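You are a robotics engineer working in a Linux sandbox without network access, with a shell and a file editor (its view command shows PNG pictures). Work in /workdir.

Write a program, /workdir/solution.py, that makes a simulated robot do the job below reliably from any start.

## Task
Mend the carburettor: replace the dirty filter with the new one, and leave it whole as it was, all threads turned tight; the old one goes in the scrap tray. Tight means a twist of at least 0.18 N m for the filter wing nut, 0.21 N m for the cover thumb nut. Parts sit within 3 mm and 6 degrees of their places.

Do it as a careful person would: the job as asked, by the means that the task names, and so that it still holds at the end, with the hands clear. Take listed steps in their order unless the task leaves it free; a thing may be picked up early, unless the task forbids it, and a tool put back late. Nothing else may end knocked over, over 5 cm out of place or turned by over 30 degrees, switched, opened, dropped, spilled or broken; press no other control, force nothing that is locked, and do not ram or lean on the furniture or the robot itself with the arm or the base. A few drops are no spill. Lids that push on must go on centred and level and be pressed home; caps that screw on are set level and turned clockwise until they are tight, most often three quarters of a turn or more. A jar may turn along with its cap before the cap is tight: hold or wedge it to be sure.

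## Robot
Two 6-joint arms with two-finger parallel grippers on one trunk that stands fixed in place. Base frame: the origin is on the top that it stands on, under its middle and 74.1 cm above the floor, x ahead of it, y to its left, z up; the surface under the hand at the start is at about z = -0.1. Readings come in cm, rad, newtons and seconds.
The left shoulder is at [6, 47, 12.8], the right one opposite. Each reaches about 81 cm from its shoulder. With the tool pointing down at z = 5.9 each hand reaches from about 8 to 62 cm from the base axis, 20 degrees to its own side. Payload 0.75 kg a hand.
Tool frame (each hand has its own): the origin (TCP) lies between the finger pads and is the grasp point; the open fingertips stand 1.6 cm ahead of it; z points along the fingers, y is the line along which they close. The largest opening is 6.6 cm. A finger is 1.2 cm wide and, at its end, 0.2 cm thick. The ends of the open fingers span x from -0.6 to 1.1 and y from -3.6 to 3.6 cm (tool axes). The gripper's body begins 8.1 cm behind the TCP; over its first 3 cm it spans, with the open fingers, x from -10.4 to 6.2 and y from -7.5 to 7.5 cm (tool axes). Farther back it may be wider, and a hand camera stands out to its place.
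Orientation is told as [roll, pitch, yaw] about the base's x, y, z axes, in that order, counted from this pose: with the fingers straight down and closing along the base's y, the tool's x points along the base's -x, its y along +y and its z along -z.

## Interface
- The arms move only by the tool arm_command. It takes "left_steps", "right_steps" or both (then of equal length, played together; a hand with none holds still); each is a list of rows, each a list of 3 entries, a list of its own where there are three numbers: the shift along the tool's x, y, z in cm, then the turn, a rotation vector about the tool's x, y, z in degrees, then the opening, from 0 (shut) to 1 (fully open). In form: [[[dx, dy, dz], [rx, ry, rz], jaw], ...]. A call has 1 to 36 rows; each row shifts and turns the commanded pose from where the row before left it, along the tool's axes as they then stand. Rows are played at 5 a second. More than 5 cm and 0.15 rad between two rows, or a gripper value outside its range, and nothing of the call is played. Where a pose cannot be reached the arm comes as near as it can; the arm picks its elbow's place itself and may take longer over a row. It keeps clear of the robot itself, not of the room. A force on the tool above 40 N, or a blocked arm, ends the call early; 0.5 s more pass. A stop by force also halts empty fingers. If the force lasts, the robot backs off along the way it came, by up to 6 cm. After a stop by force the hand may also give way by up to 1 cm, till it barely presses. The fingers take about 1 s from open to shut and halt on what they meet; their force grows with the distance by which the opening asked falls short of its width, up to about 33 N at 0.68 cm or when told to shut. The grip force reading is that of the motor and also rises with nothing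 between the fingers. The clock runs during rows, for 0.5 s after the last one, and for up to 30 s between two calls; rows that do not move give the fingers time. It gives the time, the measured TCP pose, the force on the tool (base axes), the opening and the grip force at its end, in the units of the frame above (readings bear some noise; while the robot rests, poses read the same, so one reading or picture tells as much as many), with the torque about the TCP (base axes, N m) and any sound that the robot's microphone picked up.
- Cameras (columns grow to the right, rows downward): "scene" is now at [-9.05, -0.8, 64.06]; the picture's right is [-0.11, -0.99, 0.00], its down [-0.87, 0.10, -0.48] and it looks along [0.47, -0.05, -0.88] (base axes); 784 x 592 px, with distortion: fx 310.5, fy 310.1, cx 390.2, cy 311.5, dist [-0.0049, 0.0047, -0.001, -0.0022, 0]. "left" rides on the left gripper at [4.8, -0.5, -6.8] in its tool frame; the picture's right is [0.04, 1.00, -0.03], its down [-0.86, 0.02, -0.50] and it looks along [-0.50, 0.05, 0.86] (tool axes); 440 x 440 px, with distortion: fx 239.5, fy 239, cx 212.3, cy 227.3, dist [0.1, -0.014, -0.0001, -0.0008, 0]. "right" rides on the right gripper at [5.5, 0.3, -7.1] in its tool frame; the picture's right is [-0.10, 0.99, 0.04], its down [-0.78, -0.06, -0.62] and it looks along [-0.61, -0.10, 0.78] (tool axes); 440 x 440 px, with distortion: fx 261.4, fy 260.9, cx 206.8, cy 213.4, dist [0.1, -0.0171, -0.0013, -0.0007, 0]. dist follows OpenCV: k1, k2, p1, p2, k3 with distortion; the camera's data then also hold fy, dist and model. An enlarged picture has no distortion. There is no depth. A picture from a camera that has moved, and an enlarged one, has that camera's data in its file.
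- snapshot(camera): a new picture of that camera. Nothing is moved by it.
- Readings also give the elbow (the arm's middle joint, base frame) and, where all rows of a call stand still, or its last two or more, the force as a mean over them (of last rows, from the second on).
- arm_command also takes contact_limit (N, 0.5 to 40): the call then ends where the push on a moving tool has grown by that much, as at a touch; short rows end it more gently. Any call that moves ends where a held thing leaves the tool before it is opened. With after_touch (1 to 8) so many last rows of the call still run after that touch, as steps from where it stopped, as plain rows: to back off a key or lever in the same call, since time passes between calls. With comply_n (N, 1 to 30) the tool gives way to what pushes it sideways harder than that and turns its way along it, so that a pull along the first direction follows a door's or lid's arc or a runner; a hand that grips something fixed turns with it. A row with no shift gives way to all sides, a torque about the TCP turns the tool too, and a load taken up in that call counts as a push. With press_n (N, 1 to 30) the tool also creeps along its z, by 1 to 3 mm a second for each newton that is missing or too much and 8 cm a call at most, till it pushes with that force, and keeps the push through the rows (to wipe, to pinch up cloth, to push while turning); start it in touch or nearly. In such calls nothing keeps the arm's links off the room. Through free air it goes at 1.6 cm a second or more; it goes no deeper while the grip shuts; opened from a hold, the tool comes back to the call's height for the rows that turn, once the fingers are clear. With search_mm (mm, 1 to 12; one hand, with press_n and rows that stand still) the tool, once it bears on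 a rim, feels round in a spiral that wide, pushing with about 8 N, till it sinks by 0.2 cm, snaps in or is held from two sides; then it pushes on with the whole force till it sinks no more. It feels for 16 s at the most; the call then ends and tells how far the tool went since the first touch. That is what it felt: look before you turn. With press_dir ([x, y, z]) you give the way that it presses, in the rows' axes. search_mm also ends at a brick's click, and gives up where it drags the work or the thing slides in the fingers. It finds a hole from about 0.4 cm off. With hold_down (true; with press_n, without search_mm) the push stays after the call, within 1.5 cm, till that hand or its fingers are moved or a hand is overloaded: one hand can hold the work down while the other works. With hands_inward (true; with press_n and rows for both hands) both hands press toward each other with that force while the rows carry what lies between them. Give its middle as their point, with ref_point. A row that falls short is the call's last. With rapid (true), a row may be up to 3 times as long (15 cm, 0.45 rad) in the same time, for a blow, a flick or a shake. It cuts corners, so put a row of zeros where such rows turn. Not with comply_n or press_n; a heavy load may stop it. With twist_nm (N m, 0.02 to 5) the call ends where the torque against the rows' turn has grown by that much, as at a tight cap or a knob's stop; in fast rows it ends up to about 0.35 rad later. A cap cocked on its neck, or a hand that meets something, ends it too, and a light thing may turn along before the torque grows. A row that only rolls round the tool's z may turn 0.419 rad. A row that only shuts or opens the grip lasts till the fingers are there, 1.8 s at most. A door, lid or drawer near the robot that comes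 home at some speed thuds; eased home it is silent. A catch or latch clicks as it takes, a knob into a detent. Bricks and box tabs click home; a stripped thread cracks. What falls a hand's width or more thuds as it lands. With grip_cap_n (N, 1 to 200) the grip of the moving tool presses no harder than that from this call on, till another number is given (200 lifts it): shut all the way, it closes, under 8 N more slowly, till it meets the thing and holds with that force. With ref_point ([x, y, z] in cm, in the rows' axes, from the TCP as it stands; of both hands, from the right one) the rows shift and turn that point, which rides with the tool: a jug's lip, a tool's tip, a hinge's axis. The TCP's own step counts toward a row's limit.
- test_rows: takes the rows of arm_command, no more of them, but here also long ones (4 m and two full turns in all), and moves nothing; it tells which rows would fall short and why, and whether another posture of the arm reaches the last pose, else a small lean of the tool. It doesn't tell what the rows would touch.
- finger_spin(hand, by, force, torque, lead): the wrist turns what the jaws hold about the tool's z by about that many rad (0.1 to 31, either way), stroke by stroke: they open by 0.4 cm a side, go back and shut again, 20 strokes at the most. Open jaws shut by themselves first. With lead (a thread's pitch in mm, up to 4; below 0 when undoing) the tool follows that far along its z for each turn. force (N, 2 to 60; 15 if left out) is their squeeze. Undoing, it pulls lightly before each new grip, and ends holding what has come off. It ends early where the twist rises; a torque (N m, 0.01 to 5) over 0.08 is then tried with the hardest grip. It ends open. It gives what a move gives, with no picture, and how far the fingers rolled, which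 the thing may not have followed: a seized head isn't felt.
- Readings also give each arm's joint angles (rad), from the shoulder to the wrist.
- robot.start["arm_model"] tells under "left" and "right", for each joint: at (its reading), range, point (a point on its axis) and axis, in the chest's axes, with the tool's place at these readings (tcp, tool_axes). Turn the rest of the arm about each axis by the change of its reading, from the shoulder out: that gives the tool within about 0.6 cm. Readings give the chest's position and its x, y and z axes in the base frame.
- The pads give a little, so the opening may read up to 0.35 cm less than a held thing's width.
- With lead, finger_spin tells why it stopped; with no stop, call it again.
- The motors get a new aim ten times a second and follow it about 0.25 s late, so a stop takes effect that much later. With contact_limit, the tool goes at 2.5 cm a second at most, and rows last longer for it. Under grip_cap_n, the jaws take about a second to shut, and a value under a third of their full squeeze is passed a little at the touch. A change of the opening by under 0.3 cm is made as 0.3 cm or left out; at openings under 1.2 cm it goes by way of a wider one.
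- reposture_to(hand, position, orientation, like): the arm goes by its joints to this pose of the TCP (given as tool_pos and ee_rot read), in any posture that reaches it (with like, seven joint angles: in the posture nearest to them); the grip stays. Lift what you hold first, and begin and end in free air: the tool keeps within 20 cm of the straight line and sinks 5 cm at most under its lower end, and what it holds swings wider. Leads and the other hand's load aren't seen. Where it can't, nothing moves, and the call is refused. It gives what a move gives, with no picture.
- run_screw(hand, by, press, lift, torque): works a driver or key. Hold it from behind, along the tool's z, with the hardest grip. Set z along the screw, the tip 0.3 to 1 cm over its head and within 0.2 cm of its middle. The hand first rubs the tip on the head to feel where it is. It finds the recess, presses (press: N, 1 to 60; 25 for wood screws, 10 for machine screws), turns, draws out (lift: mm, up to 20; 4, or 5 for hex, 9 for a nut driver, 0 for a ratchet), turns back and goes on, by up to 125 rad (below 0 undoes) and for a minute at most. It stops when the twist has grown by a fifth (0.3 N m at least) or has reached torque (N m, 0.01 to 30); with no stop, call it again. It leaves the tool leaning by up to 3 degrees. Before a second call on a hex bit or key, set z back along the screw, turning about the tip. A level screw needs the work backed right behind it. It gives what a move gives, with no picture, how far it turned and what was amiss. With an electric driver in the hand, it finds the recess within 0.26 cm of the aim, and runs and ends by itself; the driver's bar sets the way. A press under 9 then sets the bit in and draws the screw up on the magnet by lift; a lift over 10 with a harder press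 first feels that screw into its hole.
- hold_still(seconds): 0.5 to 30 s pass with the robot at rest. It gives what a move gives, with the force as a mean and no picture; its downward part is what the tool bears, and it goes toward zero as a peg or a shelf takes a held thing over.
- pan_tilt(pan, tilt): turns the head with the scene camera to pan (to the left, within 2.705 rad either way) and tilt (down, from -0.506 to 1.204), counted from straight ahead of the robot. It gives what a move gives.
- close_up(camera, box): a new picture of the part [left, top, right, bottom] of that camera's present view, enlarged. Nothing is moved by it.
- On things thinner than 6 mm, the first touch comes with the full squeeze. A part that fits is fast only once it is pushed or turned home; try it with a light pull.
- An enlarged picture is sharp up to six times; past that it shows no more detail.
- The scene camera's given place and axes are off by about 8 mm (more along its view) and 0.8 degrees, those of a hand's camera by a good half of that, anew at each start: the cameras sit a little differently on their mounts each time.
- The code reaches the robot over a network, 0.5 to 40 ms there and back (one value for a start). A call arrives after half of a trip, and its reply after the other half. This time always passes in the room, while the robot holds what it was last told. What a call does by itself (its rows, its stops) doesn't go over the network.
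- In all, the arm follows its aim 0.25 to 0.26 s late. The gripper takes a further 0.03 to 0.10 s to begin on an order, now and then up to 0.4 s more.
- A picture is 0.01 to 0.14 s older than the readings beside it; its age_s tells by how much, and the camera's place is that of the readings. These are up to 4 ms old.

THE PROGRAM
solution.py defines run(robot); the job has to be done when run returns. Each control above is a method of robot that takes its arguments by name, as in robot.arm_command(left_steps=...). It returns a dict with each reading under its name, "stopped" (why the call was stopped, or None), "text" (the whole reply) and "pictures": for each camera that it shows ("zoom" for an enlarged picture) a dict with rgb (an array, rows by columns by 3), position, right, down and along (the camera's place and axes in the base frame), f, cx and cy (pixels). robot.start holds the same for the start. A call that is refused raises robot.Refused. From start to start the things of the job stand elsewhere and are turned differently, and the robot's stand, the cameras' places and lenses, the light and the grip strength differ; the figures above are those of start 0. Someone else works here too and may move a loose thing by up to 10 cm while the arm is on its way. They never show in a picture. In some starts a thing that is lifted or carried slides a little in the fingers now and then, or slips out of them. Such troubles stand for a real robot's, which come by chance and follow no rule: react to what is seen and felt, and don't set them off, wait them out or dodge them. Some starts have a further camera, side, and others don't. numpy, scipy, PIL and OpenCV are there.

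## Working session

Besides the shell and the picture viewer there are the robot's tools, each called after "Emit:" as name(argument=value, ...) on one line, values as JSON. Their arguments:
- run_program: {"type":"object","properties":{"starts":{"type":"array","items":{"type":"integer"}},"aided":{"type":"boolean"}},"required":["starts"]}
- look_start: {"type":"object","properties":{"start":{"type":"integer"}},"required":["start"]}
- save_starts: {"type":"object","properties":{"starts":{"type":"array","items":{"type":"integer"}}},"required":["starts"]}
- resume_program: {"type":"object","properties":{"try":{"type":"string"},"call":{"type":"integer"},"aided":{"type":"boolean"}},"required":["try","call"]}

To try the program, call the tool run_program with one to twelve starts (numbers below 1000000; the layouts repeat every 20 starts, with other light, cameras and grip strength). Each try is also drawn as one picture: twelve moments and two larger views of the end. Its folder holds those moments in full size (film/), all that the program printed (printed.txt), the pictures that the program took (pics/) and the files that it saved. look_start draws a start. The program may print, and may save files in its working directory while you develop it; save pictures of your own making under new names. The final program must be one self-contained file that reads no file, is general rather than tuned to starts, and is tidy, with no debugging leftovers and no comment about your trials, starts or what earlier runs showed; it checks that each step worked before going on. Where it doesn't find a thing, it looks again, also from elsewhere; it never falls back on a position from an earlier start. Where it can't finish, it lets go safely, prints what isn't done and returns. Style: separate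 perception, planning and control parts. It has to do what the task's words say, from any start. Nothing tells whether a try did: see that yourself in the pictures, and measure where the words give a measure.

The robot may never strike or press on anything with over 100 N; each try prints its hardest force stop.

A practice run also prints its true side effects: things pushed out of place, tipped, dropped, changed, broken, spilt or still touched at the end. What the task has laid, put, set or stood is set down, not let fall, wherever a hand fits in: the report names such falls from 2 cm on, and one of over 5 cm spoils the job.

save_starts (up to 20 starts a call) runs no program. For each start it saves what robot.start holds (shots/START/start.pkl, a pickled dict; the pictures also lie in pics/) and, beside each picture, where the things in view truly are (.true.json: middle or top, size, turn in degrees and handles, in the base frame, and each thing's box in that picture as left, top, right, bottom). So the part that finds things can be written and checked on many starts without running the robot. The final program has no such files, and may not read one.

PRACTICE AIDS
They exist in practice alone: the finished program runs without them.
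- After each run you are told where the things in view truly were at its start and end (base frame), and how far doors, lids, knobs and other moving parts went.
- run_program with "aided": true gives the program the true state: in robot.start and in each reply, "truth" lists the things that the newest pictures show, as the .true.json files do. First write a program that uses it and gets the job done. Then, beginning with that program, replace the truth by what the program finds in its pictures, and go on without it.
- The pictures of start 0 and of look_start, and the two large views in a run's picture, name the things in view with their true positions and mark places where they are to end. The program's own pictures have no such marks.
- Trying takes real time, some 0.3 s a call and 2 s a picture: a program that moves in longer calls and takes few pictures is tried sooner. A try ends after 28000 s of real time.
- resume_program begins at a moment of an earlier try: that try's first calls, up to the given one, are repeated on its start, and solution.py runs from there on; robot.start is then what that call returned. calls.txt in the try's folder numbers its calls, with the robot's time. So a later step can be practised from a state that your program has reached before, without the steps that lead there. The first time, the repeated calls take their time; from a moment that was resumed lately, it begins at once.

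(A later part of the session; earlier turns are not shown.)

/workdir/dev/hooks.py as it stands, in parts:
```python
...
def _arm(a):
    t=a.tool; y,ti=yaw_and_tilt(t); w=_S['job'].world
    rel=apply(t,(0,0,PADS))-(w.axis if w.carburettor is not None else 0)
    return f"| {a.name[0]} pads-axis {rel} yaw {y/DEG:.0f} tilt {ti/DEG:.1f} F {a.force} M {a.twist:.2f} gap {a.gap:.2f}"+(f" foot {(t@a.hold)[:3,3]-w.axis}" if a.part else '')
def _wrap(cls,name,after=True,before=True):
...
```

```bash
cd /workdir && sed -n 1,8p runs/023_start120/calls.txt | cut -c1-200; awk '$1>135' runs/023_start120/log.txt | grep -v -e 'clasp' | awk '!($1>260 && $1<440 && ($0 ~ /roll|settle|TRUTH/))' | sed -e 's/  */ /g' -e 's/pads-axis//' | cut -c1-170
```

```text
1 0.8 s reposture_to
2 6.9 s arm_command
3 7.6 s reposture_to
4 13.8 s arm_command
5 15.0 s pan_tilt
6 15.0 s close_up
7 17.0 s close_up
8 24.5 s arm_command
 137 299.0 . settle (3) | l  [ 0.02 0.01 19.64] yaw -187 tilt -0.3 F [ 2.1 -2.1 0.1] M -0.02 gap 5.29
 138 300.1 . shut (1) | l  [-0.03 0.01 19.63] yaw -187 tilt -0.2 F [ 2.2 -1.7 1.8] M 0.00 gap 3.08
 139 305.7 TRUTH cover thumb nut [30.7, 7.7, 19.3] 102.0 0
 139 305.7 . roll (1) False | l  [-0.02 0.01 19.7 ] yaw -259 tilt 0.1 F [ 3.6 -6.1 4. ] M -0.09 gap 3.08 foot [-0.02 -0.01 18.77]
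 140 306.4 TRUTH cover thumb nut [30.7, 7.7, 20.0] 102.0 0
 140 306.4 . tug (1) True | l  [-0.02 0.01 20.43] yaw -259 tilt -0.0 F [-2.9 5.7 -2.7] M -0.08 gap 3.08 foot [-0.02 -0.02 19.49]
 140 306.4 lift Site[30.8 7.01 17.81]
 141 307.3 TRUTH cover thumb nut [30.7, 7.6, 20.7] 102.0 1
 141 307.3 park
 141 307.3 set_down Site[18. 26. -0.19]
 141 307.3 carry_to Site[18. 26. -0.19]
 142 315.1 TRUTH cover thumb nut [21.5, 20.5, 21.0] -10.0 0
 143 320.8 TRUTH cover thumb nut [17.7, 26.4, 3.6] -60.0 0
 143 320.8 check_hold
 144 320.8 locate[0.0s] #144 THUMB_NUT 0.68 d [ 0.03 -0.04 -0.26] [18.07 25.94 2.72] yaw 154 lean [-0.81 1. ] HOLD [-0.02 0.02 2.09] yaw -35 lean [ 1.33 -0.05] v
 145 322.2 TRUTH cover thumb nut [17.6, 26.5, 1.4] -59.0 1
 146 322.9 TRUTH cover thumb nut [17.6, 26.5, 1.1] -59.0 2
 146 322.9 . settle (0) | l  [-12.83 19.13 1.57] yaw -60 tilt -1.8 F [0.5 1.4 1.6] M -0.07 gap 3.08 foot [-12.83 19.15 0.37]
 147 323.6 TRUTH cover thumb nut [17.7, 26.4, 0.9] -59.0 2
 147 323.6 . settle (0) | l  [-12.76 19.02 1.39] yaw -60 tilt -1.6 F [ 1.2 -0.7 2.9] M -0.10 gap 3.08 foot [-12.76 19.04 0.2 ]
 148 324.4 TRUTH cover thumb nut [17.6, 26.5, 0.8] -59.0 2
 148 324.4 . settle (0) | l  [-12.78 19.05 1.24] yaw -60 tilt -1.6 F [0.4 0.4 4.2] M -0.06 gap 3.08 foot [-12.77 19.07 0.05]
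 149 325.1 . settle (0) | l  [-12.77 19.04 1.25] yaw -60 tilt -1.6 F [ 1. 0.6 11.5] M -0.04 gap 3.08 foot [-12.77 19.06 0.05]
 149 325.1 . lower (4) True | l  [-12.77 19.04 1.25] yaw -60 tilt -1.6 F [ 1. 0.6 11.5] M -0.04 gap 3.08 foot [-12.77 19.06 0.05]
 149 325.1 let_go
 150 325.8 TRUTH cover thumb nut [17.7, 26.4, 0.8] -59.0 1
 151 326.9 TRUTH cover thumb nut [17.7, 26.4, 0.7] -59.0 0
 152 329.1 take_off cover
 152 329.1 fetch cover Site[30.8 7.01 8.61] (left)
 153 330.0 take cover 0.00
 153 330.0 hover_over cover 0.00
 156 335.7 TRUTH dirty filter [30.7, 7.7, 11.6] -93.0 0
 156 335.7 locate[0.1s] #156 COVER 0.83 d [ 0.04 -0.02 0.19] [30.84 6.99 8.8 ] yaw -1 lean [ 0.04 -0.07]
 157 337.9 . settle (0) | l  [ 0.07 -0.03 17.65] yaw -58 tilt -0.0 F [ 3.5 -7.7 2.7] M 0.06 gap 6.58
 158 339.4 TRUTH filter cover [30.8, 7.7, 13.3] -93.0 0
 158 339.4 . shut (1) | l  [ 0.1 -0.03 17.56] yaw -58 tilt 0.0 F [ 4.7 -9.2 2.9] M 0.03 gap 3.89
 158 339.4 lift Site[30.8 7.01 8.61]
 159 345.7 TRUTH filter cover [30.7, 7.8, 24.4] -94.0 0
 159 345.7 park
 159 345.7 set_down Site[ 8. 16. -0.19]
 159 345.7 carry_to Site[ 8. 16. -0.19]
 160 352.2 TRUTH filter cover [7.6, 16.5, 7.4] -122.0 0
 160 352.2 check_hold
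 161 352.2 locate[0.1s] #161 COVER 0.78 d [ 0.05 0.07 -0.21] [ 7.86 16.28 2.7 ] yaw -31 lean [ 0.04 -0.19] HOLD [ 0.1 -0.01 9.69] yaw 125 lean [-0.23 0.07] v
 162 353.6 TRUTH filter cover [7.7, 16.5, 5.1] -122.0 0
 163 354.4 TRUTH filter cover [7.9, 16.4, 5.1] -122.0 0
 163 354.4 . settle (0) | l  [-22.65 9.04 9.34] yaw -87 tilt 0.3 F [ 0.1 3.8 -1.1] M -0.05 gap 3.89 foot [-22.61 9.11 0.55]
 164 355.1 TRUTH filter cover [7.9, 16.2, 5.0] -122.0 1
 164 355.1 . settle (0) | l  [-22.66 8.91 9.28] yaw -86 tilt 0.6 F [0.2 0.1 2. ] M -0.08 gap 3.89 foot [-22.62 8.94 0.49]
 165 355.8 TRUTH filter cover [7.7, 16.4, 4.6] -121.0 0
 165 355.8 . settle (0) | l  [-22.79 9.05 8.88] yaw -86 tilt 0.1 F [-0.3 0.2 2.4] M 0.00 gap 3.89 foot [-22.8 9.15 0.09]
 166 356.5 TRUTH filter cover [7.7, 16.4, 4.5] -121.0 0
 166 356.5 . settle (0) | l  [-22.79 9.05 8.82] yaw -86 tilt 0.2 F [ 0.3 -1.1 9.4] M 0.20 gap 3.89 foot [-22.8 9.13 0.03]
 166 356.5 . lower (4) True | l  [-22.79 9.05 8.82] yaw -86 tilt 0.2 F [ 0.3 -1.1 9.4] M 0.20 gap 3.89 foot [-22.8 9.13 0.03]
 166 356.5 let_go
 167 357.3 TRUTH filter cover [7.8, 16.4, 4.5] -122.0 0
 168 358.4 TRUTH filter cover [7.7, 16.4, 4.5] -122.0 0
 169 360.5 take_off wing nut
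 170 361.5 unscrew wing nut
 170 361.5 hover_over wing nut
 173 367.5 TRUTH filter wing nut [30.7, 7.7, 15.4] -93.0 0
 173 367.5 locate[0.2s] #173 WING_NUT 0.52 d [ 0.04 0.01 -0.02] [30.84 7.02 14.4 ] yaw 86 lean [-0.06 0. ]
 174 368.4 . roll (1) False | l  [-0.08 -0.04 20.54] yaw -71 tilt 0.1 F [ 5.1 -9.6 3.1] M 0.10 gap 6.59
 179 373.5 . settle (4) | l  [-0.02 -0.02 15.37] yaw -72 tilt 0.3 F [ 1.6 -2.7 -0.3] M 0.00 gap 6.59
 180 374.8 . shut (1) | l  [-0.06 0.1 15.37] yaw -72 tilt -0.0 F [ 0. -0.4 -0.7] M -0.04 gap 1.38
 181 378.3 TRUTH filter wing nut [30.7, 7.7, 15.4] 75.0 0
 181 378.3 . roll (1) False | l  [-0. -0.06 15.43] yaw -259 tilt -0.4 F [ 2. -3.7 0. ] M -0.09 gap 1.39 foot [-0.03 0.04 14.66]
 182 379.3 TRUTH filter wing nut [30.7, 7.7, 15.4] 76.0 0
 183 380.0 . tug (2) False | l  [-0.01 -0.05 15.45] yaw -259 tilt -0.0 F [ 0.6 1.1 -6.1] M -0.03 gap 1.39 foot [-0.04 0.05 14.68]
 186 384.4 . roll (1) False | l  [ 0.03 -0.04 15.59] yaw -78 tilt -0.0 F [ 2.1 -2.2 0. ] M 0.10 gap 5.29
 188 385.8 . settle (1) | l  [ 0.01 -0.01 15.49] yaw -79 tilt -0.1 F [-2.3 2.4 -3. ] M 0.07 gap 5.29
 189 387.1 TRUTH filter wing nut [30.7, 7.7, 15.4] 77.0 0
 189 387.1 . shut (1) | l  [ 0.01 -0.13 15.6 ] yaw -79 tilt 0.2 F [-2.9 2.5 -0.1] M 0.07 gap 1.40
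 190 390.9 TRUTH filter wing nut [30.7, 7.7, 15.5] -103.0 0
 190 390.9 . roll (1) False | l  [-0.05 0.15 15.63] yaw -259 tilt 0.5 F [-1.3 2.3 2.9] M -0.14 gap 1.40 foot [-0.04 0.03 14.67]
 192 392.5 . tug (2) False | l  [-0.04 0.16 15.64] yaw -259 tilt 1.0 F [-0.6 1.8 -2.8] M -0.03 gap 1.40 foot [-0.03 0.04 14.68]
 195 396.7 . roll (1) False | l  [-0.06 0.26 15.73] yaw -78 tilt -1.3 F [-1.3 2. -2.9] M 0.06 gap 5.30
 200 400.4 . settle (4) | l  [ 0.01 0.02 15.51] yaw -79 tilt -0.1 F [-1.1 1.7 -1.8] M 0.02 gap 5.30
 201 401.8 TRUTH filter wing nut [30.7, 7.7, 15.5] -102.0 0
 201 401.8 . shut (1) | l  [-0.02 -0.03 15.51] yaw -79 tilt -0.0 F [-1.5 1.8 0.3] M 0.03 gap 1.39
 202 405.6 TRUTH filter wing nut [30.7, 7.7, 15.6] 78.0 0
 202 405.6 . roll (1) False | l  [-0.04 0.05 15.57] yaw -259 tilt 0.1 F [0.4 0.2 2. ] M -0.10 gap 1.38 foot [-0.05 0.02 14.77]
 203 406.3 TRUTH filter wing nut [30.7, 7.7, 15.6] 79.0 0
 204 407.0 . tug (2) False | l  [-0.04 0.04 15.58] yaw -259 tilt 0.7 F [ 0.6 0.9 -8.3] M 0.03 gap 1.38 foot [-0.06 0.02 14.78]
 207 411.2 . roll (1) False | l  [-0.01 -0.01 15.72] yaw -78 tilt -0.6 F [ 2.3 -3. 0.1] M 0.11 gap 5.28
 213 415.6 . settle (5) | l  [ 0.03 0.01 15.55] yaw -79 tilt -0.2 F [ 3. -5.2 0.6] M 0.02 gap 5.28
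 214 416.9 . shut (1) | l  [-0. -0.01 15.49] yaw -79 tilt -0.2 F [ 3.8 -5.4 2. ] M 0.02 gap 1.38
 215 420.6 TRUTH filter wing nut [30.7, 7.7, 15.6] -101.0 0
 215 420.6 . roll (1) False | l  [-0.03 0.06 15.56] yaw -259 tilt 0.3 F [ 1.6 -1.7 2.1] M -0.11 gap 1.38 foot [-0.03 0.06 14.84]
 217 422.1 . tug (2) False | l  [-0.02 0.05 15.58] yaw -259 tilt 0.9 F [-3.2 6.4 -7.7] M -0.03 gap 1.38 foot [-0.03 0.05 14.87]
 220 426.2 . roll (1) False | l  [-0.03 0.1 15.78] yaw -78 tilt -1.1 F [-3.2 4.6 -2.2] M 0.07 gap 5.28
 226 430.6 . settle (5) | l  [-0. -0.03 15.56] yaw -79 tilt -0.1 F [ 0.5 -1.9 0. ] M 0.01 gap 5.28
 227 431.9 . shut (1) | l  [-0.01 -0.04 15.56] yaw -79 tilt -0.1 F [-0.6 1.4 0.1] M -0.03 gap 1.39
 228 435.7 TRUTH filter wing nut [30.7, 7.7, 15.7] 79.0 0
 228 435.7 . roll (1) False | l  [-0.03 0.07 15.59] yaw -259 tilt 0.1 F [-0.4 0.3 1. ] M -0.09 gap 1.38 foot [-0.04 0.03 14.87]
 230 437.1 . tug (2) False | l  [-0.05 0.05 15.61] yaw -259 tilt 0.6 F [-1.8 4.7 -8.7] M -0.01 gap 1.38 foot [-0.06 0.02 14.89]
 233 441.3 . roll (1) False | l  [-0. 0.03 15.81] yaw -78 tilt -0.5 F [ 1. -0.3 -0.4] M 0.04 gap 5.28
 237 444.3 . settle (3) | l  [ 0.03 0.03 15.76] yaw -79 tilt -0.5 F [ 0.3 0.6 -1.9] M 0.05 gap 5.28
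 238 445.6 . shut (1) | l  [-0.01 -0.11 15.92] yaw -79 tilt -0.2 F [ 0.4 -0.5 -1.3] M 0.04 gap 1.39
 239 449.4 TRUTH filter wing nut [30.7, 7.7, 15.7] -101.0 0
 239 449.4 . roll (1) False | l  [-0.04 0.14 15.97] yaw -259 tilt 0.8 F [0.1 0.3 1.1] M -0.14 gap 1.39 foot [-0.05 0.05 14.94]
 241 451.0 . tug (2) False | l  [-0.05 0.17 16.02] yaw -259 tilt 0.9 F [-2.5 4.4 -2.7] M -0.03 gap 1.39 foot [-0.05 0.08 14.99]
 244 455.2 . roll (1) False | l  [-0.04 0.26 16.06] yaw -78 tilt -1.1 F [-1.9 2.1 -2.8] M 0.04 gap 5.29
 246 456.6 . settle (1) | l  [ 0.04 -0.01 15.75] yaw -79 tilt 0.2 F [ 5.2 -8.5 0.9] M 0.10 gap 5.29
 247 458.0 . shut (1) | l  [-0.03 0.14 15.73] yaw -79 tilt -0.2 F [ 0.4 -1.1 0. ] M -0.08 gap 1.38
 248 461.7 TRUTH filter wing nut [30.7, 7.7, 15.8] 79.0 0
 248 461.7 . roll (1) False | l  [ 0. -0.12 15.76] yaw -259 tilt -0.5 F [ 3.1 -4.1 0. ] M -0.09 gap 1.38 foot [-0.03 0.02 14.99]
 250 463.4 . tug (2) False | l  [-0.01 -0.1 15.81] yaw -259 tilt -0.2 F [-0.9 1.1 -1.2] M 0.00 gap 1.38 foot [-0.04 0.04 15.03]
 253 467.6 . roll (1) False | l  [ 0.05 -0.13 15.98] yaw -78 tilt 0.3 F [ 0.3 -0.6 -0.7] M 0.05 gap 5.28
 257 470.4 . settle (3) | l  [-0.03 0.01 15.86] yaw -79 tilt -0.1 F [-2.7 3.5 -2.1] M 0.00 gap 5.28
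 258 472.0 . shut (1) | l  [-0.01 -0.08 15.84] yaw -79 tilt 0.2 F [-0.7 2.8 -0.4] M 0.00 gap 1.39
 259 475.7 TRUTH filter wing nut [30.7, 7.7, 15.9] -101.0 0
 259 475.7 . roll (1) False | l  [-0.04 0.11 15.89] yaw -259 tilt 0.3 F [-3.2 2.7 2.5] M -0.14 gap 1.39 foot [-0.05 0.02 15.07]
 261 477.4 . tug (2) False | l  [-0.04 0.11 15.91] yaw -259 tilt 0.7 F [ 0. 0.2 -7.1] M 0.04 gap 1.39 foot [-0.05 0.03 15.09]
 270 486.7 . shut (1) | l  [ 0. -0.07 16.03] yaw -79 tilt -0.1 F [ 0.7 -2.4 -0.3] M 0.00 gap 1.39
 273 492.1 . tug (2) False | l  [-0.03 0.08 16.11] yaw -259 tilt 1.2 F [-3.9 8.4 -3.9] M -0.03 gap 1.39 foot [-0.02 0.03 15.16]
 281 501.1 . shut (1) | l  [-0.03 0.02 15.98] yaw -79 tilt -0.1 F [ 4.3 -6.8 0.9] M -0.01 gap 1.38
 284 506.5 . tug (2) False | l  [-0.03 0.02 16.05] yaw -259 tilt 0.5 F [ 1.3 -1.5 -8. ] M -0.01 gap 1.38 foot [-0.06 0.05 15.22]
 290 513.4 . shut (1) | l  [-0.01 -0.08 16.02] yaw -79 tilt 0.1 F [ 6.2 -8.7 1.7] M 0.01 gap 1.39
 293 518.8 . tug (2) False | l  [-0.05 0.12 16.09] yaw -259 tilt 0.5 F [-4.7 6.9 -3.2] M -0.01 gap 1.39 foot [-0.06 0.04 15.28]
 302 528.6 . shut (1) | l  [-0.02 0.04 15.88] yaw -79 tilt -0.2 F [ 2. -3.2 -0.3] M 0.02 gap 1.38
 305 533.8 . tug (2) False | l  [-0.03 -0.01 15.96] yaw -259 tilt 0.6 F [-2.2 4.3 -9.1] M -0.01 gap 1.38 foot [-0.06 0.03 15.35]
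 312 541.8 . shut (1) | l  [-0.03 0.01 16.06] yaw -79 tilt 0.4 F [ 4.2 -7. 0.8] M 0.02 gap 1.38
 314 546.5 . tug (1) True | l  [-0.07 -0.03 17.05] yaw -259 tilt -0.5 F [ 3.4 -3.9 -0.4] M -0.07 gap 1.38 foot [-0.09 -0.03 16.31]
 314 546.5 lift Site[30.8 7.01 14.41]
 315 548.8 park
 315 548.8 set_down Site[26. 34. -0.19]
 315 548.8 carry_to Site[26. 34. -0.19]
 316 556.6 check_hold
 317 556.6 locate[0.0s] #317 WING_NUT 0.61 d [ 0.01 -0.05 -0.02] [25.91 34.02 2.89] yaw 124 lean [-0.51 0.44] HOLD [-0.05 -0.01 1.65] yaw 24 lean [ 0.31 -0.03] v
 322 560.9 . lower (4) True | l  [-4.99 27.14 0.77] yaw -33 tilt -0.6 F [-5. 4.5 8.9] M -0.05 gap 1.38 foot [-4.96 27.11 0.01]
 322 560.9 let_go
 325 565.1 scrap dirty filter
 325 565.1 fetch dirty filter Site[ 22.85 -22.74 0.2 ] (left, right)
 326 566.0 take dirty filter 0.70
 326 566.0 hover_over dirty filter 0.70
 329 571.9 locate[0.0s] #329 DIRTY_FILTER 0.44 d [ 0.22 -0.26 -0.17] [31.03 6.75 8.44] yaw -1 lean [-0.03 0.03]
 333 577.0 . shut (1) | l  [ 0.25 -0.25 13.31] yaw -58 tilt 40.1 F [-0.3 -0.5 0.3] M 0.03 gap 5.51
 333 577.0 lift Site[30.8 7.01 8.61]
 334 583.4 carry_to Site[ 22.85 -22.74 0.2 ]
 335 589.6 check_hold
 336 589.6 locate[0.0s] #336 DIRTY_FILTER 0.58 d [-0.07 0.33 0.15] [ 22.42 -22.39 6.31] yaw -15 lean [0.34 0.17] HOLD [ 3.18 -0.06 4.15] yaw 113 lean [-39.96 0.51] v
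 337 589.6 locate[0.4s] #337 TRAY 0.54 d [ 0.28 -0.16 0.01] [ 23.13 -22.9 -0.18] yaw -95 lean [-0. -0.01]
 337 589.6 set_down Site[ 23.13 -22.9 0.22]
 337 589.6 carry_to Site[ 23.13 -22.9 0.22]
 338 591.0 check_hold
 339 591.0 locate[0.0s] #339 DIRTY_FILTER 0.48 d [0. 0.09 0.35] [ 23.12 -22.71 5.94] yaw -20 lean [ 0.39 -0.44] HOLD [ 3.03 -0.03 3.82] yaw 117 lean [-41.3 0.47] v
 348 600.5 . lower (8) True | l  [ -7.47 -30.47 4.82] yaw -76 tilt 42.6 F [ 0.9 -6.1 8.1] M 0.03 gap 5.50 foot [ -7.51 -30.23 0.62]
 348 600.5 let_go
 351 604.1 put_on new filter
 351 604.1 fetch new filter Site[30.8 7.01 8.61] (left)
 352 605.1 take new filter 0.00
 352 605.1 hover_over new filter 0.00
 355 609.1 locate[0.0s] #355 NEW_FILTER 0.90 d [-0.02 0.08 -0.05] [17.54 1.62 -0.24] yaw 5 lean [ 0.03 -0.02]
 359 614.1 . shut (1) | l  [-13.32 -5.36 4.49] yaw -15 tilt 0.3 F [-0.6 1.8 2.2] M 0.00 gap 5.54
 359 614.1 lift Site[17.54 1.62 -0.24]
 360 616.2 fit
 360 616.2 slip_on 0.35
 360 616.2 carry_to Site[30.8 7.01 8.61] None
 361 620.8 check_hold
 362 620.8 locate[0.0s] #362 NEW_FILTER 0.88 d [ 0.05 -0.05 0.03] [30.9 6.83 20.19] yaw -37 lean [-0.73 0.04] HOLD [-0.1 0.03 5.41] yaw 159 lean [-0.41 -0.55] v
 440 678.1 TRUTH new filter [30.6, 7.9, 17.0] 6.0 0
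 441 678.8 TRUTH new filter [30.7, 7.9, 17.0] 6.0 0
 442 679.5 TRUTH new filter [30.8, 7.7, 17.0] 6.0 1
 443 680.3 TRUTH new filter [30.7, 7.7, 17.0] 6.0 0
 443 680.3 . settle (9) | l  [-0.03 0.14 18.64] yaw -58 tilt 0.7 F [ 5.2 -8.1 1.8] M -0.07 gap 5.54 foot [ 0.04 -0. 14.13]
 444 681.0 TRUTH new filter [30.7, 7.8, 17.0] 6.0 0
 446 682.4 TRUTH new filter [30.8, 7.7, 17.0] 6.0 0
 447 683.1 TRUTH new filter [30.8, 7.8, 16.9] 6.0 0
 448 683.9 TRUTH new filter [30.6, 7.7, 16.8] 6.0 0
 449 684.6 TRUTH new filter [30.7, 7.7, 16.8] 6.0 0
 450 685.3 . settle (6) | l  [-0.03 0.17 18.38] yaw -58 tilt 0.5 F [ 1.8 -0.9 2.7] M -0.07 gap 5.54 foot [ 0.01 0.04 13.87]
 451 686.0 TRUTH new filter [30.7, 7.8, 16.7] 6.0 0
 452 686.8 TRUTH new filter [30.7, 7.7, 16.7] 6.0 0
 452 686.8 . settle (1) | l  [-0.02 0.15 18.33] yaw -58 tilt 0.6 F [ 0.4 -0.3 2.3] M -0.10 gap 5.54 foot [ 0.03 0.01 13.82]
 453 687.5 TRUTH new filter [30.7, 7.8, 16.4] 6.0 0
 455 688.9 TRUTH new filter [30.7, 7.8, 16.3] 6.0 0
 457 690.4 TRUTH new filter [30.8, 7.7, 16.3] 6.0 0
 458 691.1 TRUTH new filter [30.7, 7.8, 16.3] 6.0 0
 459 691.8 TRUTH new filter [30.6, 7.8, 16.3] 6.0 0
 462 694.0 TRUTH new filter [30.6, 7.6, 16.3] 6.0 0
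 463 694.7 TRUTH new filter [30.6, 7.7, 16.3] 6.0 0
 463 694.7 . settle (10) | l  [-0.11 0.11 17.92] yaw -58 tilt 0.3 F [0.3 0.1 0.8] M -0.05 gap 5.54 foot [-0.06 -0.01 13.41]
 464 695.5 TRUTH new filter [30.6, 7.7, 16.1] 6.0 0
 466 696.9 TRUTH new filter [30.7, 7.7, 16.1] 6.0 0
 471 700.5 TRUTH new filter [30.5, 7.8, 16.0] 6.0 0
 472 701.2 TRUTH new filter [30.6, 7.7, 16.0] 6.0 0
 473 702.0 TRUTH new filter [30.7, 7.6, 16.0] 6.0 0
 474 702.7 TRUTH new filter [30.6, 7.9, 16.0] 6.0 1
 476 704.2 TRUTH new filter [30.7, 7.8, 16.0] 6.0 0
 477 704.9 . settle (13) | l  [-0.08 0.18 17.67] yaw -58 tilt 0.1 F [-2.5 3.8 -0.7] M 0.07 gap 5.54 foot [-0.02 0.09 13.15]
 478 705.6 TRUTH new filter [30.8, 7.7, 16.0] 6.0 0
 480 707.0 TRUTH new filter [30.8, 7.7, 15.9] 6.0 0
 483 709.2 TRUTH new filter [30.6, 7.6, 15.9] 6.0 1
 484 709.9 TRUTH new filter [30.7, 7.7, 15.9] 6.0 0
 484 709.9 . settle (6) | l  [-0.08 0.14 17.54] yaw -58 tilt 0.2 F [ 3.4 -8. 0.9] M 0.05 gap 5.54 foot [-0.04 0.03 13.02]
 485 710.8 TRUTH new filter [30.9, 7.8, 15.9] 6.0 0
 486 711.5 TRUTH new filter [30.8, 7.8, 15.8] 6.0 0
 487 712.2 TRUTH new filter [30.6, 7.7, 15.8] 6.0 0
 488 712.9 TRUTH new filter [30.7, 7.8, 15.8] 6.0 0
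 489 713.6 . settle (4) | l  [-0.04 0.16 17.47] yaw -58 tilt 0.2 F [ 5.3 -7.9 0.7] M 0.05 gap 5.54 foot [ 0.01 0.05 12.96]
 490 714.4 TRUTH new filter [30.8, 7.7, 15.8] 6.0 0
 491 715.1 TRUTH new filter [30.7, 7.9, 15.7] 6.0 0
 492 715.8 TRUTH new filter [30.7, 7.9, 15.6] 6.0 0
 495 718.0 TRUTH new filter [30.6, 7.6, 15.6] 6.0 0
 496 718.7 TRUTH new filter [30.7, 7.7, 15.6] 6.0 0
 496 718.7 . settle (6) | l  [-0.04 0.13 17.19] yaw -58 tilt 0.5 F [ 4.9 -7.3 1.8] M -0.08 gap 5.54 foot [ 0.03 0. 12.68]
 497 719.4 TRUTH new filter [30.7, 7.7, 15.4] 6.0 0
 498 720.1 TRUTH new filter [30.7, 7.8, 15.4] 6.0 0
 500 721.6 TRUTH new filter [30.7, 7.7, 15.4] 6.0 0
 500 721.6 . settle (3) | l  [-0.07 0.14 17.02] yaw -58 tilt 0.5 F [ 2.5 -1.9 0.7] M -0.09 gap 5.54 foot [-0. 0.02 12.51]
 501 722.3 TRUTH new filter [30.7, 7.7, 15.3] 6.0 0
 501 722.3 . settle (0) | l  [-0.04 0.11 16.9 ] yaw -58 tilt 0.6 F [ 0.8 -2.8 2.3] M -0.03 gap 5.54 foot [ 0.03 -0.02 12.39]
 502 723.0 TRUTH new filter [30.7, 7.8, 15.1] 6.0 0
 505 725.2 TRUTH new filter [30.7, 7.7, 15.1] 6.0 0
 505 725.2 . settle (3) | l  [-0.11 0.13 16.69] yaw -58 tilt 0.4 F [-0.4 1. 1.1] M -0.08 gap 5.54 foot [-0.04 0.02 12.18]
 506 725.9 TRUTH new filter [30.7, 7.7, 14.9] 6.0 0
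 506 725.9 . settle (0) | l  [-0.06 0.09 16.52] yaw -58 tilt 0.6 F [ 0.4 -1.3 2.9] M 0.04 gap 5.54 foot [ 0.01 -0.04 12. ]
 507 726.6 TRUTH new filter [30.7, 7.7, 14.6] 6.0 0
 508 727.4 TRUTH new filter [30.7, 7.8, 14.6] 6.0 0
 509 728.1 TRUTH new filter [30.6, 7.8, 14.6] 6.0 0
 510 728.8 TRUTH new filter [30.7, 7.8, 14.6] 6.0 0
 511 729.5 TRUTH new filter [30.7, 7.7, 14.6] 6.0 0
 511 729.5 . settle (4) | l  [-0.06 0.17 16.21] yaw -58 tilt 0.4 F [-2.4 1.8 -0.3] M 0.11 gap 5.54 foot [ 0.01 0.04 11.7 ]
 512 730.3 TRUTH new filter [30.7, 7.7, 14.5] 6.0 0
 512 730.3 . settle (0) | l  [-0.04 0.12 16.15] yaw -58 tilt 0.6 F [ 0.1 -1.1 1.8] M 0.07 gap 5.54 foot [ 0.02 -0.01 11.63]
 513 731.0 TRUTH new filter [30.7, 7.7, 14.4] 6.0 0
 513 731.0 . settle (0) | l  [-0.03 0.12 16.05] yaw -58 tilt 0.6 F [ 0.9 -1.2 2.7] M 0.05 gap 5.54 foot [ 0.03 -0.01 11.54]
 514 731.7 TRUTH new filter [30.7, 7.8, 14.1] 6.0 0
 515 732.4 TRUTH new filter [30.7, 7.8, 14.0] 6.0 0
 516 733.1 TRUTH new filter [30.7, 7.7, 13.9] 6.0 0
 516 733.1 . settle (2) | l  [-0.03 0.16 15.54] yaw -58 tilt 0.3 F [0.4 1.1 0.4] M 0.09 gap 5.54 foot [ 0.02 0.04 11.03]
 517 733.9 TRUTH new filter [30.7, 7.7, 13.8] 6.0 0
 517 733.9 . settle (0) | l  [-0.04 0.1 15.42] yaw -58 tilt 0.5 F [-0.2 1.6 0.7] M -0.11 gap 5.54 foot [ 0.01 -0.03 10.91]
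 518 734.6 TRUTH new filter [30.7, 7.8, 13.7] 6.0 0
 519 735.3 TRUTH new filter [30.7, 7.8, 13.6] 6.0 0
 520 736.0 TRUTH new filter [30.7, 7.8, 13.5] 6.0 0
 521 736.8 TRUTH new filter [30.8, 7.6, 13.3] 6.0 0
 522 737.5 TRUTH new filter [30.7, 7.9, 13.3] 6.0 1
 523 738.2 TRUTH new filter [30.8, 7.8, 13.3] 6.0 0
 524 738.9 TRUTH new filter [30.7, 7.8, 13.3] 6.0 0
 524 738.9 . settle (6) | l  [-0.03 0.14 14.89] yaw -58 tilt 0.1 F [-3. 5.8 -3. ] M 0.08 gap 5.54 foot [ 0.02 0.04 10.37]
 526 740.4 TRUTH new filter [30.7, 7.7, 13.3] 6.0 0
 529 742.5 . settle (4) | l  [-0.07 0.15 14.86] yaw -58 tilt 0.1 F [ 0.6 -1.2 -1.9] M 0.04 gap 5.54 foot [-0.03 0.05 10.35]
 530 743.3 . settle (0) | l  [-0.04 0.11 14.89] yaw -58 tilt 0.3 F [ 5.1 -7.2 1. ] M 0.06 gap 5.54 foot [ 0.01 -0. 10.37]
 531 744.0 TRUTH new filter [30.8, 7.7, 13.2] 6.0 0
 532 744.7 TRUTH new filter [30.6, 7.9, 13.1] 6.0 1
 534 746.1 TRUTH new filter [30.6, 7.8, 13.1] 6.0 1
 535 746.9 TRUTH new filter [30.7, 7.7, 13.1] 6.0 0
 535 746.9 . settle (4) | l  [-0.03 0.15 14.72] yaw -58 tilt 0.2 F [ 5.6 -8.4 0.5] M -0.03 gap 5.54 foot [ 0.03 0.05 10.2 ]
 536 747.6 TRUTH new filter [30.7, 7.7, 12.9] 6.0 0
 536 747.6 . settle (0) | l  [-0.05 0.12 14.47] yaw -58 tilt 0.4 F [ 5.5 -7.1 1.4] M -0.07 gap 5.54 foot [0.01 0. 9.95]
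 537 748.3 TRUTH new filter [30.7, 7.7, 12.6] 6.0 0
 537 748.3 . settle (0) | l  [-0.04 0.13 14.22] yaw -58 tilt 0.4 F [ 4.3 -8.3 0.4] M -0.02 gap 5.54 foot [0.02 0.01 9.71]
 538 749.0 TRUTH new filter [30.7, 7.8, 12.2] 6.0 0
 544 753.4 TRUTH new filter [30.7, 7.7, 12.2] 6.0 0
 544 753.4 . settle (6) | l  [-0.07 0.1 13.86] yaw -58 tilt 0.6 F [ 1. -0.6 -1.4] M -0.02 gap 5.54 foot [-0.01 -0.04 9.34]
 545 754.1 TRUTH new filter [30.7, 7.8, 12.2] 6.0 0
 549 757.0 TRUTH new filter [30.7, 7.6, 12.1] 6.0 0
 550 757.7 TRUTH new filter [30.7, 7.7, 12.1] 6.0 0
 551 758.4 TRUTH new filter [30.6, 7.7, 12.1] 6.0 0
 555 761.3 TRUTH new filter [30.7, 7.8, 12.1] 6.0 0
 555 761.3 . settle (10) | l  [-0.07 0.18 13.69] yaw -58 tilt 0.2 F [-1. 3.3 0.2] M -0.05 gap 5.54 foot [-0.01 0.08 9.18]
 556 762.0 TRUTH new filter [30.8, 7.7, 12.0] 6.0 0
 559 764.2 TRUTH new filter [30.6, 7.7, 12.0] 6.0 0
 560 764.9 TRUTH new filter [30.8, 7.7, 12.0] 6.0 0
 561 765.6 TRUTH new filter [30.7, 7.8, 11.9] 6.0 0
 566 769.2 TRUTH new filter [30.7, 7.6, 11.9] 6.0 0
 567 770.0 TRUTH new filter [30.7, 7.7, 11.9] 6.0 0
 571 772.9 TRUTH new filter [30.7, 7.8, 11.9] 6.0 0
 571 772.9 . settle (15) | l  [-0.07 0.18 13.5 ] yaw -58 tilt 0.2 F [-1.8 2. -0.8] M 0.00 gap 5.54 foot [-0.01 0.08 8.99]
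 572 773.6 TRUTH new filter [30.7, 7.8, 11.8] 6.0 0
 573 774.3 TRUTH new filter [30.7, 7.7, 11.8] 6.0 0
 574 775.0 . settle (2) | l  [-0.06 0.17 13.39] yaw -58 tilt 0.3 F [-0.4 -0.6 1.7] M 0.03 gap 5.54 foot [0. 0.06 8.88]
 575 775.8 TRUTH new filter [30.7, 7.7, 11.7] 6.0 0
 575 775.8 . settle (0) | l  [-0.05 0.13 13.29] yaw -58 tilt 0.5 F [ 0.4 -0.7 3.2] M 0.08 gap 5.54 foot [0.02 0.01 8.77]
 576 776.5 TRUTH new filter [30.8, 7.7, 11.6] 6.0 0
 579 778.6 TRUTH new filter [30.7, 7.7, 11.6] 6.0 0
 579 778.6 . settle (3) | l  [-0.05 0.12 13.26] yaw -58 tilt 0.6 F [ 4. -7.6 6.2] M 0.06 gap 5.54 foot [ 0.03 -0.01 8.74]
 580 779.4 . settle (0) | l  [-0.05 0.12 13.27] yaw -58 tilt 0.6 F [ 0.4 -2.9 7.7] M 0.15 gap 5.54 foot [ 0.02 -0.01 8.75]
 582 781.0 . settle (1) | l  [-0.03 0.11 13.26] yaw -58 tilt 0.6 F [ 2.4 -6.2 9.1] M 0.04 gap 5.54 foot [ 0.04 -0.03 8.75]
 582 781.0 . lower (212) True | l  [-0.03 0.11 13.26] yaw -58 tilt 0.6 F [ 2.4 -6.2 9.1] M 0.04 gap 5.54 foot [ 0.04 -0.03 8.75]
 582 781.0 let_go
 584 782.6 TRUTH new filter [30.7, 7.8, 11.6] 6.0 0
 585 784.8 check_seated new filter
 586 784.8 locate[0.0s] #586 NEW_FILTER 0.59 d [ 0.01 0.07 -0.05] [30.82 7.08 8.56] yaw 3 lean [0.02 0.06]
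 586 784.8 put_on wing nut
 586 784.8 fetch wing nut Site[30.8 7.01 14.41] (left)
 587 785.8 take wing nut 0.00
 587 785.8 hover_over wing nut 0.00
 590 792.8 locate[0.2s] #590 WING_NUT 0.73 d [-0.1 0.1 -0.01] [25.74 34.23 -0.18] yaw 124 lean [ 0.2 -0.19]
 592 795.9 . settle (1) | l  [-5.08 27.23 0.75] yaw -33 tilt 0.1 F [ 2.2 -2. 4.3] M -0.03 gap 6.59
 593 797.4 . shut (1) | l  [-5.06 27.21 0.77] yaw -33 tilt 0.2 F [ 1.1 -2. 2.4] M 0.07 gap 1.38
 593 797.4 lift Site[25.74 34.23 -0.18]
 594 799.5 TRUTH filter wing nut [25.5, 34.6, 4.2] -55.0 1
 594 799.5 start_thread
 594 799.5 slip_on 1.30 1.78
 594 799.5 carry_to Site[30.8 7.01 14.41] 1.78
 595 807.3 TRUTH filter wing nut [30.9, 7.7, 21.1] 80.0 0
 595 807.3 check_hold
 596 807.3 locate[0.0s] #596 WING_NUT 0.82 d [-0.03 0.05 0.03] [30.97 7.04 20.08] yaw -101 lean [ 0.3 -0.41] HOLD [-0.05 0.02 1.64] yaw 23 lean [ 0.28 -0.21] v
 597 808.0 TRUTH filter wing nut [30.6, 7.9, 20.4] 80.0 1
 599 809.5 TRUTH filter wing nut [30.8, 7.6, 20.4] 80.0 1
 600 810.2 TRUTH filter wing nut [30.8, 7.6, 20.4] 81.0 1
 600 810.2 . settle (4) | l  [ 0.06 -0.05 20.27] yaw -258 tilt -0.1 F [ 2.6 -3. 0. ] M -0.11 gap 1.38 foot [ 0.02 -0.01 19.53]
 601 810.9 TRUTH filter wing nut [30.9, 7.7, 20.3] 81.0 0
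 602 811.7 TRUTH filter wing nut [30.8, 7.7, 20.3] 80.0 1
 603 812.4 TRUTH filter wing nut [30.8, 7.6, 20.3] 80.0 1
 603 812.4 . settle (2) | l  [ 0.03 -0.04 20.18] yaw -258 tilt -0.2 F [ 5.9 -9.8 3.1] M 0.08 gap 1.38 foot [ 0. 0. 19.44]
 604 813.1 TRUTH filter wing nut [30.8, 7.6, 20.1] 80.0 1
 604 813.1 . settle (0) | l  [ 0.06 -0.07 20.07] yaw -258 tilt -0.3 F [ 5.1 -8. 2.7] M 0.07 gap 1.38 foot [ 0.03 -0.03 19.33]
 605 813.8 TRUTH filter wing nut [30.7, 7.7, 19.9] 80.0 0
 605 813.8 . settle (0) | l  [ 0.04 -0.03 19.84] yaw -258 tilt -0.1 F [ 5.6 -6.6 2. ] M -0.03 gap 1.38 foot [ 0.01 0.02 19.1 ]
 606 814.6 TRUTH filter wing nut [30.8, 7.6, 19.9] 80.0 1
 607 815.3 TRUTH filter wing nut [30.7, 7.9, 19.7] 80.0 0
 608 816.0 TRUTH filter wing nut [30.6, 7.8, 19.7] 80.0 0
 609 816.7 TRUTH filter wing nut [30.7, 7.7, 19.7] 80.0 1
 611 818.2 TRUTH filter wing nut [30.7, 7.6, 19.7] 80.0 1
 612 818.9 TRUTH filter wing nut [30.8, 7.5, 19.7] 80.0 1
 613 819.6 TRUTH filter wing nut [30.7, 7.7, 19.7] 80.0 1
 615 821.1 TRUTH filter wing nut [30.8, 7.7, 19.7] 80.0 1
 615 821.1 . settle (9) | l  [ 0.05 -0.03 19.59] yaw -258 tilt -0.4 F [ 4.4 -6.5 2.1] M -0.05 gap 1.38 foot [ 0.02 0.01 18.84]
 616 821.8 TRUTH filter wing nut [30.8, 7.6, 19.5] 80.0 1
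 616 821.8 . settle (0) | l  [ 0.07 -0.05 19.4 ] yaw -258 tilt -0.5 F [ 5.3 -7.3 2.7] M -0.05 gap 1.38 foot [ 0.04 -0.01 18.66]
 617 822.5 TRUTH filter wing nut [30.8, 7.7, 19.4] 80.0 1
 621 825.4 TRUTH filter wing nut [30.6, 7.6, 19.4] 80.0 1
 622 826.1 TRUTH filter wing nut [30.7, 7.6, 19.4] 80.0 1
 624 827.6 TRUTH filter wing nut [30.8, 7.7, 19.4] 80.0 1
 625 828.3 TRUTH filter wing nut [30.8, 7.8, 19.3] 80.0 1
 627 829.7 TRUTH filter wing nut [30.8, 7.6, 19.3] 80.0 1
 627 829.7 . settle (10) | l  [ 0.05 -0.03 19.22] yaw -258 tilt -0.4 F [ 2.9 -3.8 2.5] M -0.09 gap 1.38 foot [ 0.02 0.01 18.48]
 628 830.5 TRUTH filter wing nut [30.8, 7.6, 19.2] 80.0 1
 629 831.2 TRUTH filter wing nut [30.7, 7.7, 19.1] 80.0 1
 629 831.2 . settle (1) | l  [-0.02 -0.03 19.02] yaw -258 tilt -0.3 F [ 1.6 -2.6 2. ] M -0.03 gap 1.38 foot [-0.05 0.01 18.28]
 630 832.0 TRUTH filter wing nut [30.7, 7.6, 19.1] 80.0 1
 630 832.0 . settle (0) | l  [ 0. -0.07 19.01] yaw -258 tilt -0.4 F [0.9 0.3 1.4] M -0.02 gap 1.38 foot [-0.03 -0.03 18.27]
 631 832.7 TRUTH filter wing nut [30.8, 7.6, 18.9] 80.0 1
 632 833.4 TRUTH filter wing nut [30.6, 7.8, 18.6] 80.0 0
 633 834.2 TRUTH filter wing nut [30.7, 7.8, 18.6] 80.0 0
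 634 834.9 TRUTH filter wing nut [30.8, 7.8, 18.6] 80.0 0
 635 835.8 TRUTH filter wing nut [30.7, 7.6, 18.6] 80.0 1
 635 835.8 . settle (4) | l  [ 0.04 -0.04 18.55] yaw -258 tilt -0.2 F [ 1.7 -2.7 1.7] M -0.06 gap 1.38 foot [ 0. 0.01 17.81]
 636 836.5 . settle (0) | l  [ 0.04 -0.06 18.56] yaw -258 tilt -0.3 F [ 1.4 -0.5 0.8] M -0.06 gap 1.38 foot [ 0.01 -0.02 17.82]
 637 837.2 TRUTH filter wing nut [30.7, 7.6, 18.4] 80.0 1
 637 837.2 . settle (0) | l  [ 0.03 -0.04 18.31] yaw -258 tilt -0.2 F [ 4.3 -5.9 1.3] M -0.07 gap 1.38 foot [-0. 0. 17.57]
 638 838.0 . settle (0) | l  [ 0.03 -0.05 18.31] yaw -258 tilt -0.2 F [ 3.7 -6.6 3.1] M -0.03 gap 1.38 foot [-0. -0. 17.56]
 639 838.7 TRUTH filter wing nut [30.8, 7.6, 18.1] 80.0 1
 639 838.7 . settle (0) | l  [ 0.04 -0.08 18.05] yaw -258 tilt -0.3 F [ 4.4 -7.3 2. ] M -0.06 gap 1.38 foot [ 0.01 -0.04 17.31]
 640 839.4 TRUTH filter wing nut [30.8, 7.6, 18.0] 80.0 1
 641 840.1 TRUTH filter wing nut [30.7, 7.8, 17.7] 80.0 0
 642 840.9 TRUTH filter wing nut [30.7, 7.8, 17.6] 80.0 0
 644 842.3 TRUTH filter wing nut [30.8, 7.7, 17.6] 80.0 1
 644 842.3 . settle (4) | l  [ 0.08 -0. 17.56] yaw -258 tilt -0.2 F [ 4.9 -5.8 0.5] M -0.09 gap 1.38 foot [ 0.05 0.04 16.82]
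 645 843.0 TRUTH filter wing nut [30.8, 7.6, 17.5] 80.0 1
 646 843.8 TRUTH filter wing nut [30.7, 7.7, 17.5] 80.0 0
 649 845.9 TRUTH filter wing nut [30.8, 7.6, 17.4] 80.0 1
 649 845.9 . settle (4) | l  [ 0.06 -0.03 17.36] yaw -258 tilt -0.3 F [ 6. -8.4 2.5] M -0.04 gap 1.38 foot [ 0.03 0.01 16.62]
 650 846.6 TRUTH filter wing nut [30.8, 7.6, 17.3] 80.0 1
 650 846.6 . settle (0) | l  [ 0.06 -0.04 17.22] yaw -258 tilt -0.3 F [ 5.7 -8.5 1.9] M -0.04 gap 1.38 foot [ 0.03 0. 16.48]
 651 847.4 TRUTH filter wing nut [30.8, 7.6, 17.1] 80.0 1
 651 847.4 . settle (0) | l  [ 0.05 -0.03 17.07] yaw -258 tilt -0.4 F [ 5. -7.6 1.2] M -0.03 gap 1.38 foot [ 0.02 0.01 16.33]
 652 848.1 . settle (0) | l  [ 0.05 -0.04 17.03] yaw -258 tilt -0.4 F [-0.3 -0.8 1.3] M -0.06 gap 1.38 foot [ 0.02 0. 16.29]
 653 848.8 TRUTH filter wing nut [30.8, 7.6, 16.8] 80.0 1
 654 849.5 TRUTH filter wing nut [30.7, 7.7, 16.7] 80.0 1
 656 851.1 TRUTH filter wing nut [30.7, 7.7, 16.5] 80.0 0
 657 851.8 TRUTH filter wing nut [30.8, 7.7, 16.5] 80.0 1
 657 851.8 . settle (4) | l  [ 0.06 0. 16.48] yaw -258 tilt -0.1 F [ 1. -0.9 1.1] M -0.07 gap 1.38 foot [ 0.03 0.05 15.74]
 658 852.5 TRUTH filter wing nut [30.8, 7.6, 16.5] 80.0 1
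 662 855.4 TRUTH filter wing nut [30.7, 7.5, 16.4] 80.0 1
 663 856.1 TRUTH filter wing nut [30.8, 7.7, 16.4] 80.0 1
 663 856.1 . settle (5) | l  [ 0.03 0.01 16.32] yaw -258 tilt -0.1 F [1.6 0.6 0.2] M -0.11 gap 1.38 foot [ 0. 0.05 15.58]
 664 856.9 TRUTH filter wing nut [30.7, 7.7, 16.3] 80.0 1
 665 857.6 TRUTH filter wing nut [30.7, 7.7, 16.1] 80.0 0
 667 859.0 . settle (3) | l  [ 0. -0.09 16.05] yaw -258 tilt -0.4 F [ 1.4 -3.1 -0.3] M -0.04 gap 1.38 foot [-0.03 -0.05 15.31]
 672 862.6 . settle (4) | l  [ 0. -0.09 16.05] yaw -258 tilt -0.4 F [ 0.7 -3.3 2.9] M 0.01 gap 1.38 foot [-0.03 -0.05 15.31]
 676 865.5 . settle (3) | l  [ 0. -0.09 16.05] yaw -258 tilt -0.4 F [ 2.1 -4.4 4.8] M 0.02 gap 1.38 foot [-0.03 -0.05 15.31]
 683 870.6 . settle (6) | l  [-0.01 -0.09 16.04] yaw -258 tilt -0.5 F [ 2.7 -7.5 5.4] M -0.02 gap 1.38 foot [-0.04 -0.06 15.3 ]
 692 877.3 . settle (8) | l  [ 0. -0.09 16.04] yaw -259 tilt -0.8 F [-1.3 -2. 6.2] M -0.02 gap 1.38 foot [-0.02 -0.05 15.3 ]
 696 880.4 TRUTH filter wing nut [30.7, 7.7, 16.1] 81.0 0
 700 883.2 . settle (7) | l  [ 0.01 -0.08 16.04] yaw -258 tilt -1.0 F [-1. -2. 9.] M -0.05 gap 1.38 foot [-0.01 -0.05 15.29]
 700 883.2 . lower (100) True | l  [ 0.01 -0.08 16.04] yaw -258 tilt -1.0 F [-1. -2. 9.] M -0.05 gap 1.38 foot [-0.01 -0.05 15.29]
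 701 889.2 TRUTH filter wing nut [30.7, 7.7, 16.0] 122.0 0
 701 889.2 . roll (1) False | l  [ 0.05 -0.05 15.89] yaw -217 tilt -1.0 F [-2.6 -0.1 6.9] M 0.17 gap 1.38 foot [ 0. -0.05 15.15]
 702 890.1 TRUTH filter wing nut [30.7, 7.7, 16.0] 121.0 0
 703 890.8 . tug (2) False | l  [ 0.06 -0.06 15.87] yaw -218 tilt 0.0 F [-5.2 6.9 -7.1] M 0.04 gap 1.38 foot [ 0.01 -0.04 15.13]
 703 890.8 let_go
 706 895.0 tighten wing nut
 706 895.0 hover_over wing nut
 710 907.4 locate[0.1s] #710 WING_NUT none
 710 907.4 !! hover_over Trouble the wing nut is not where it was
```

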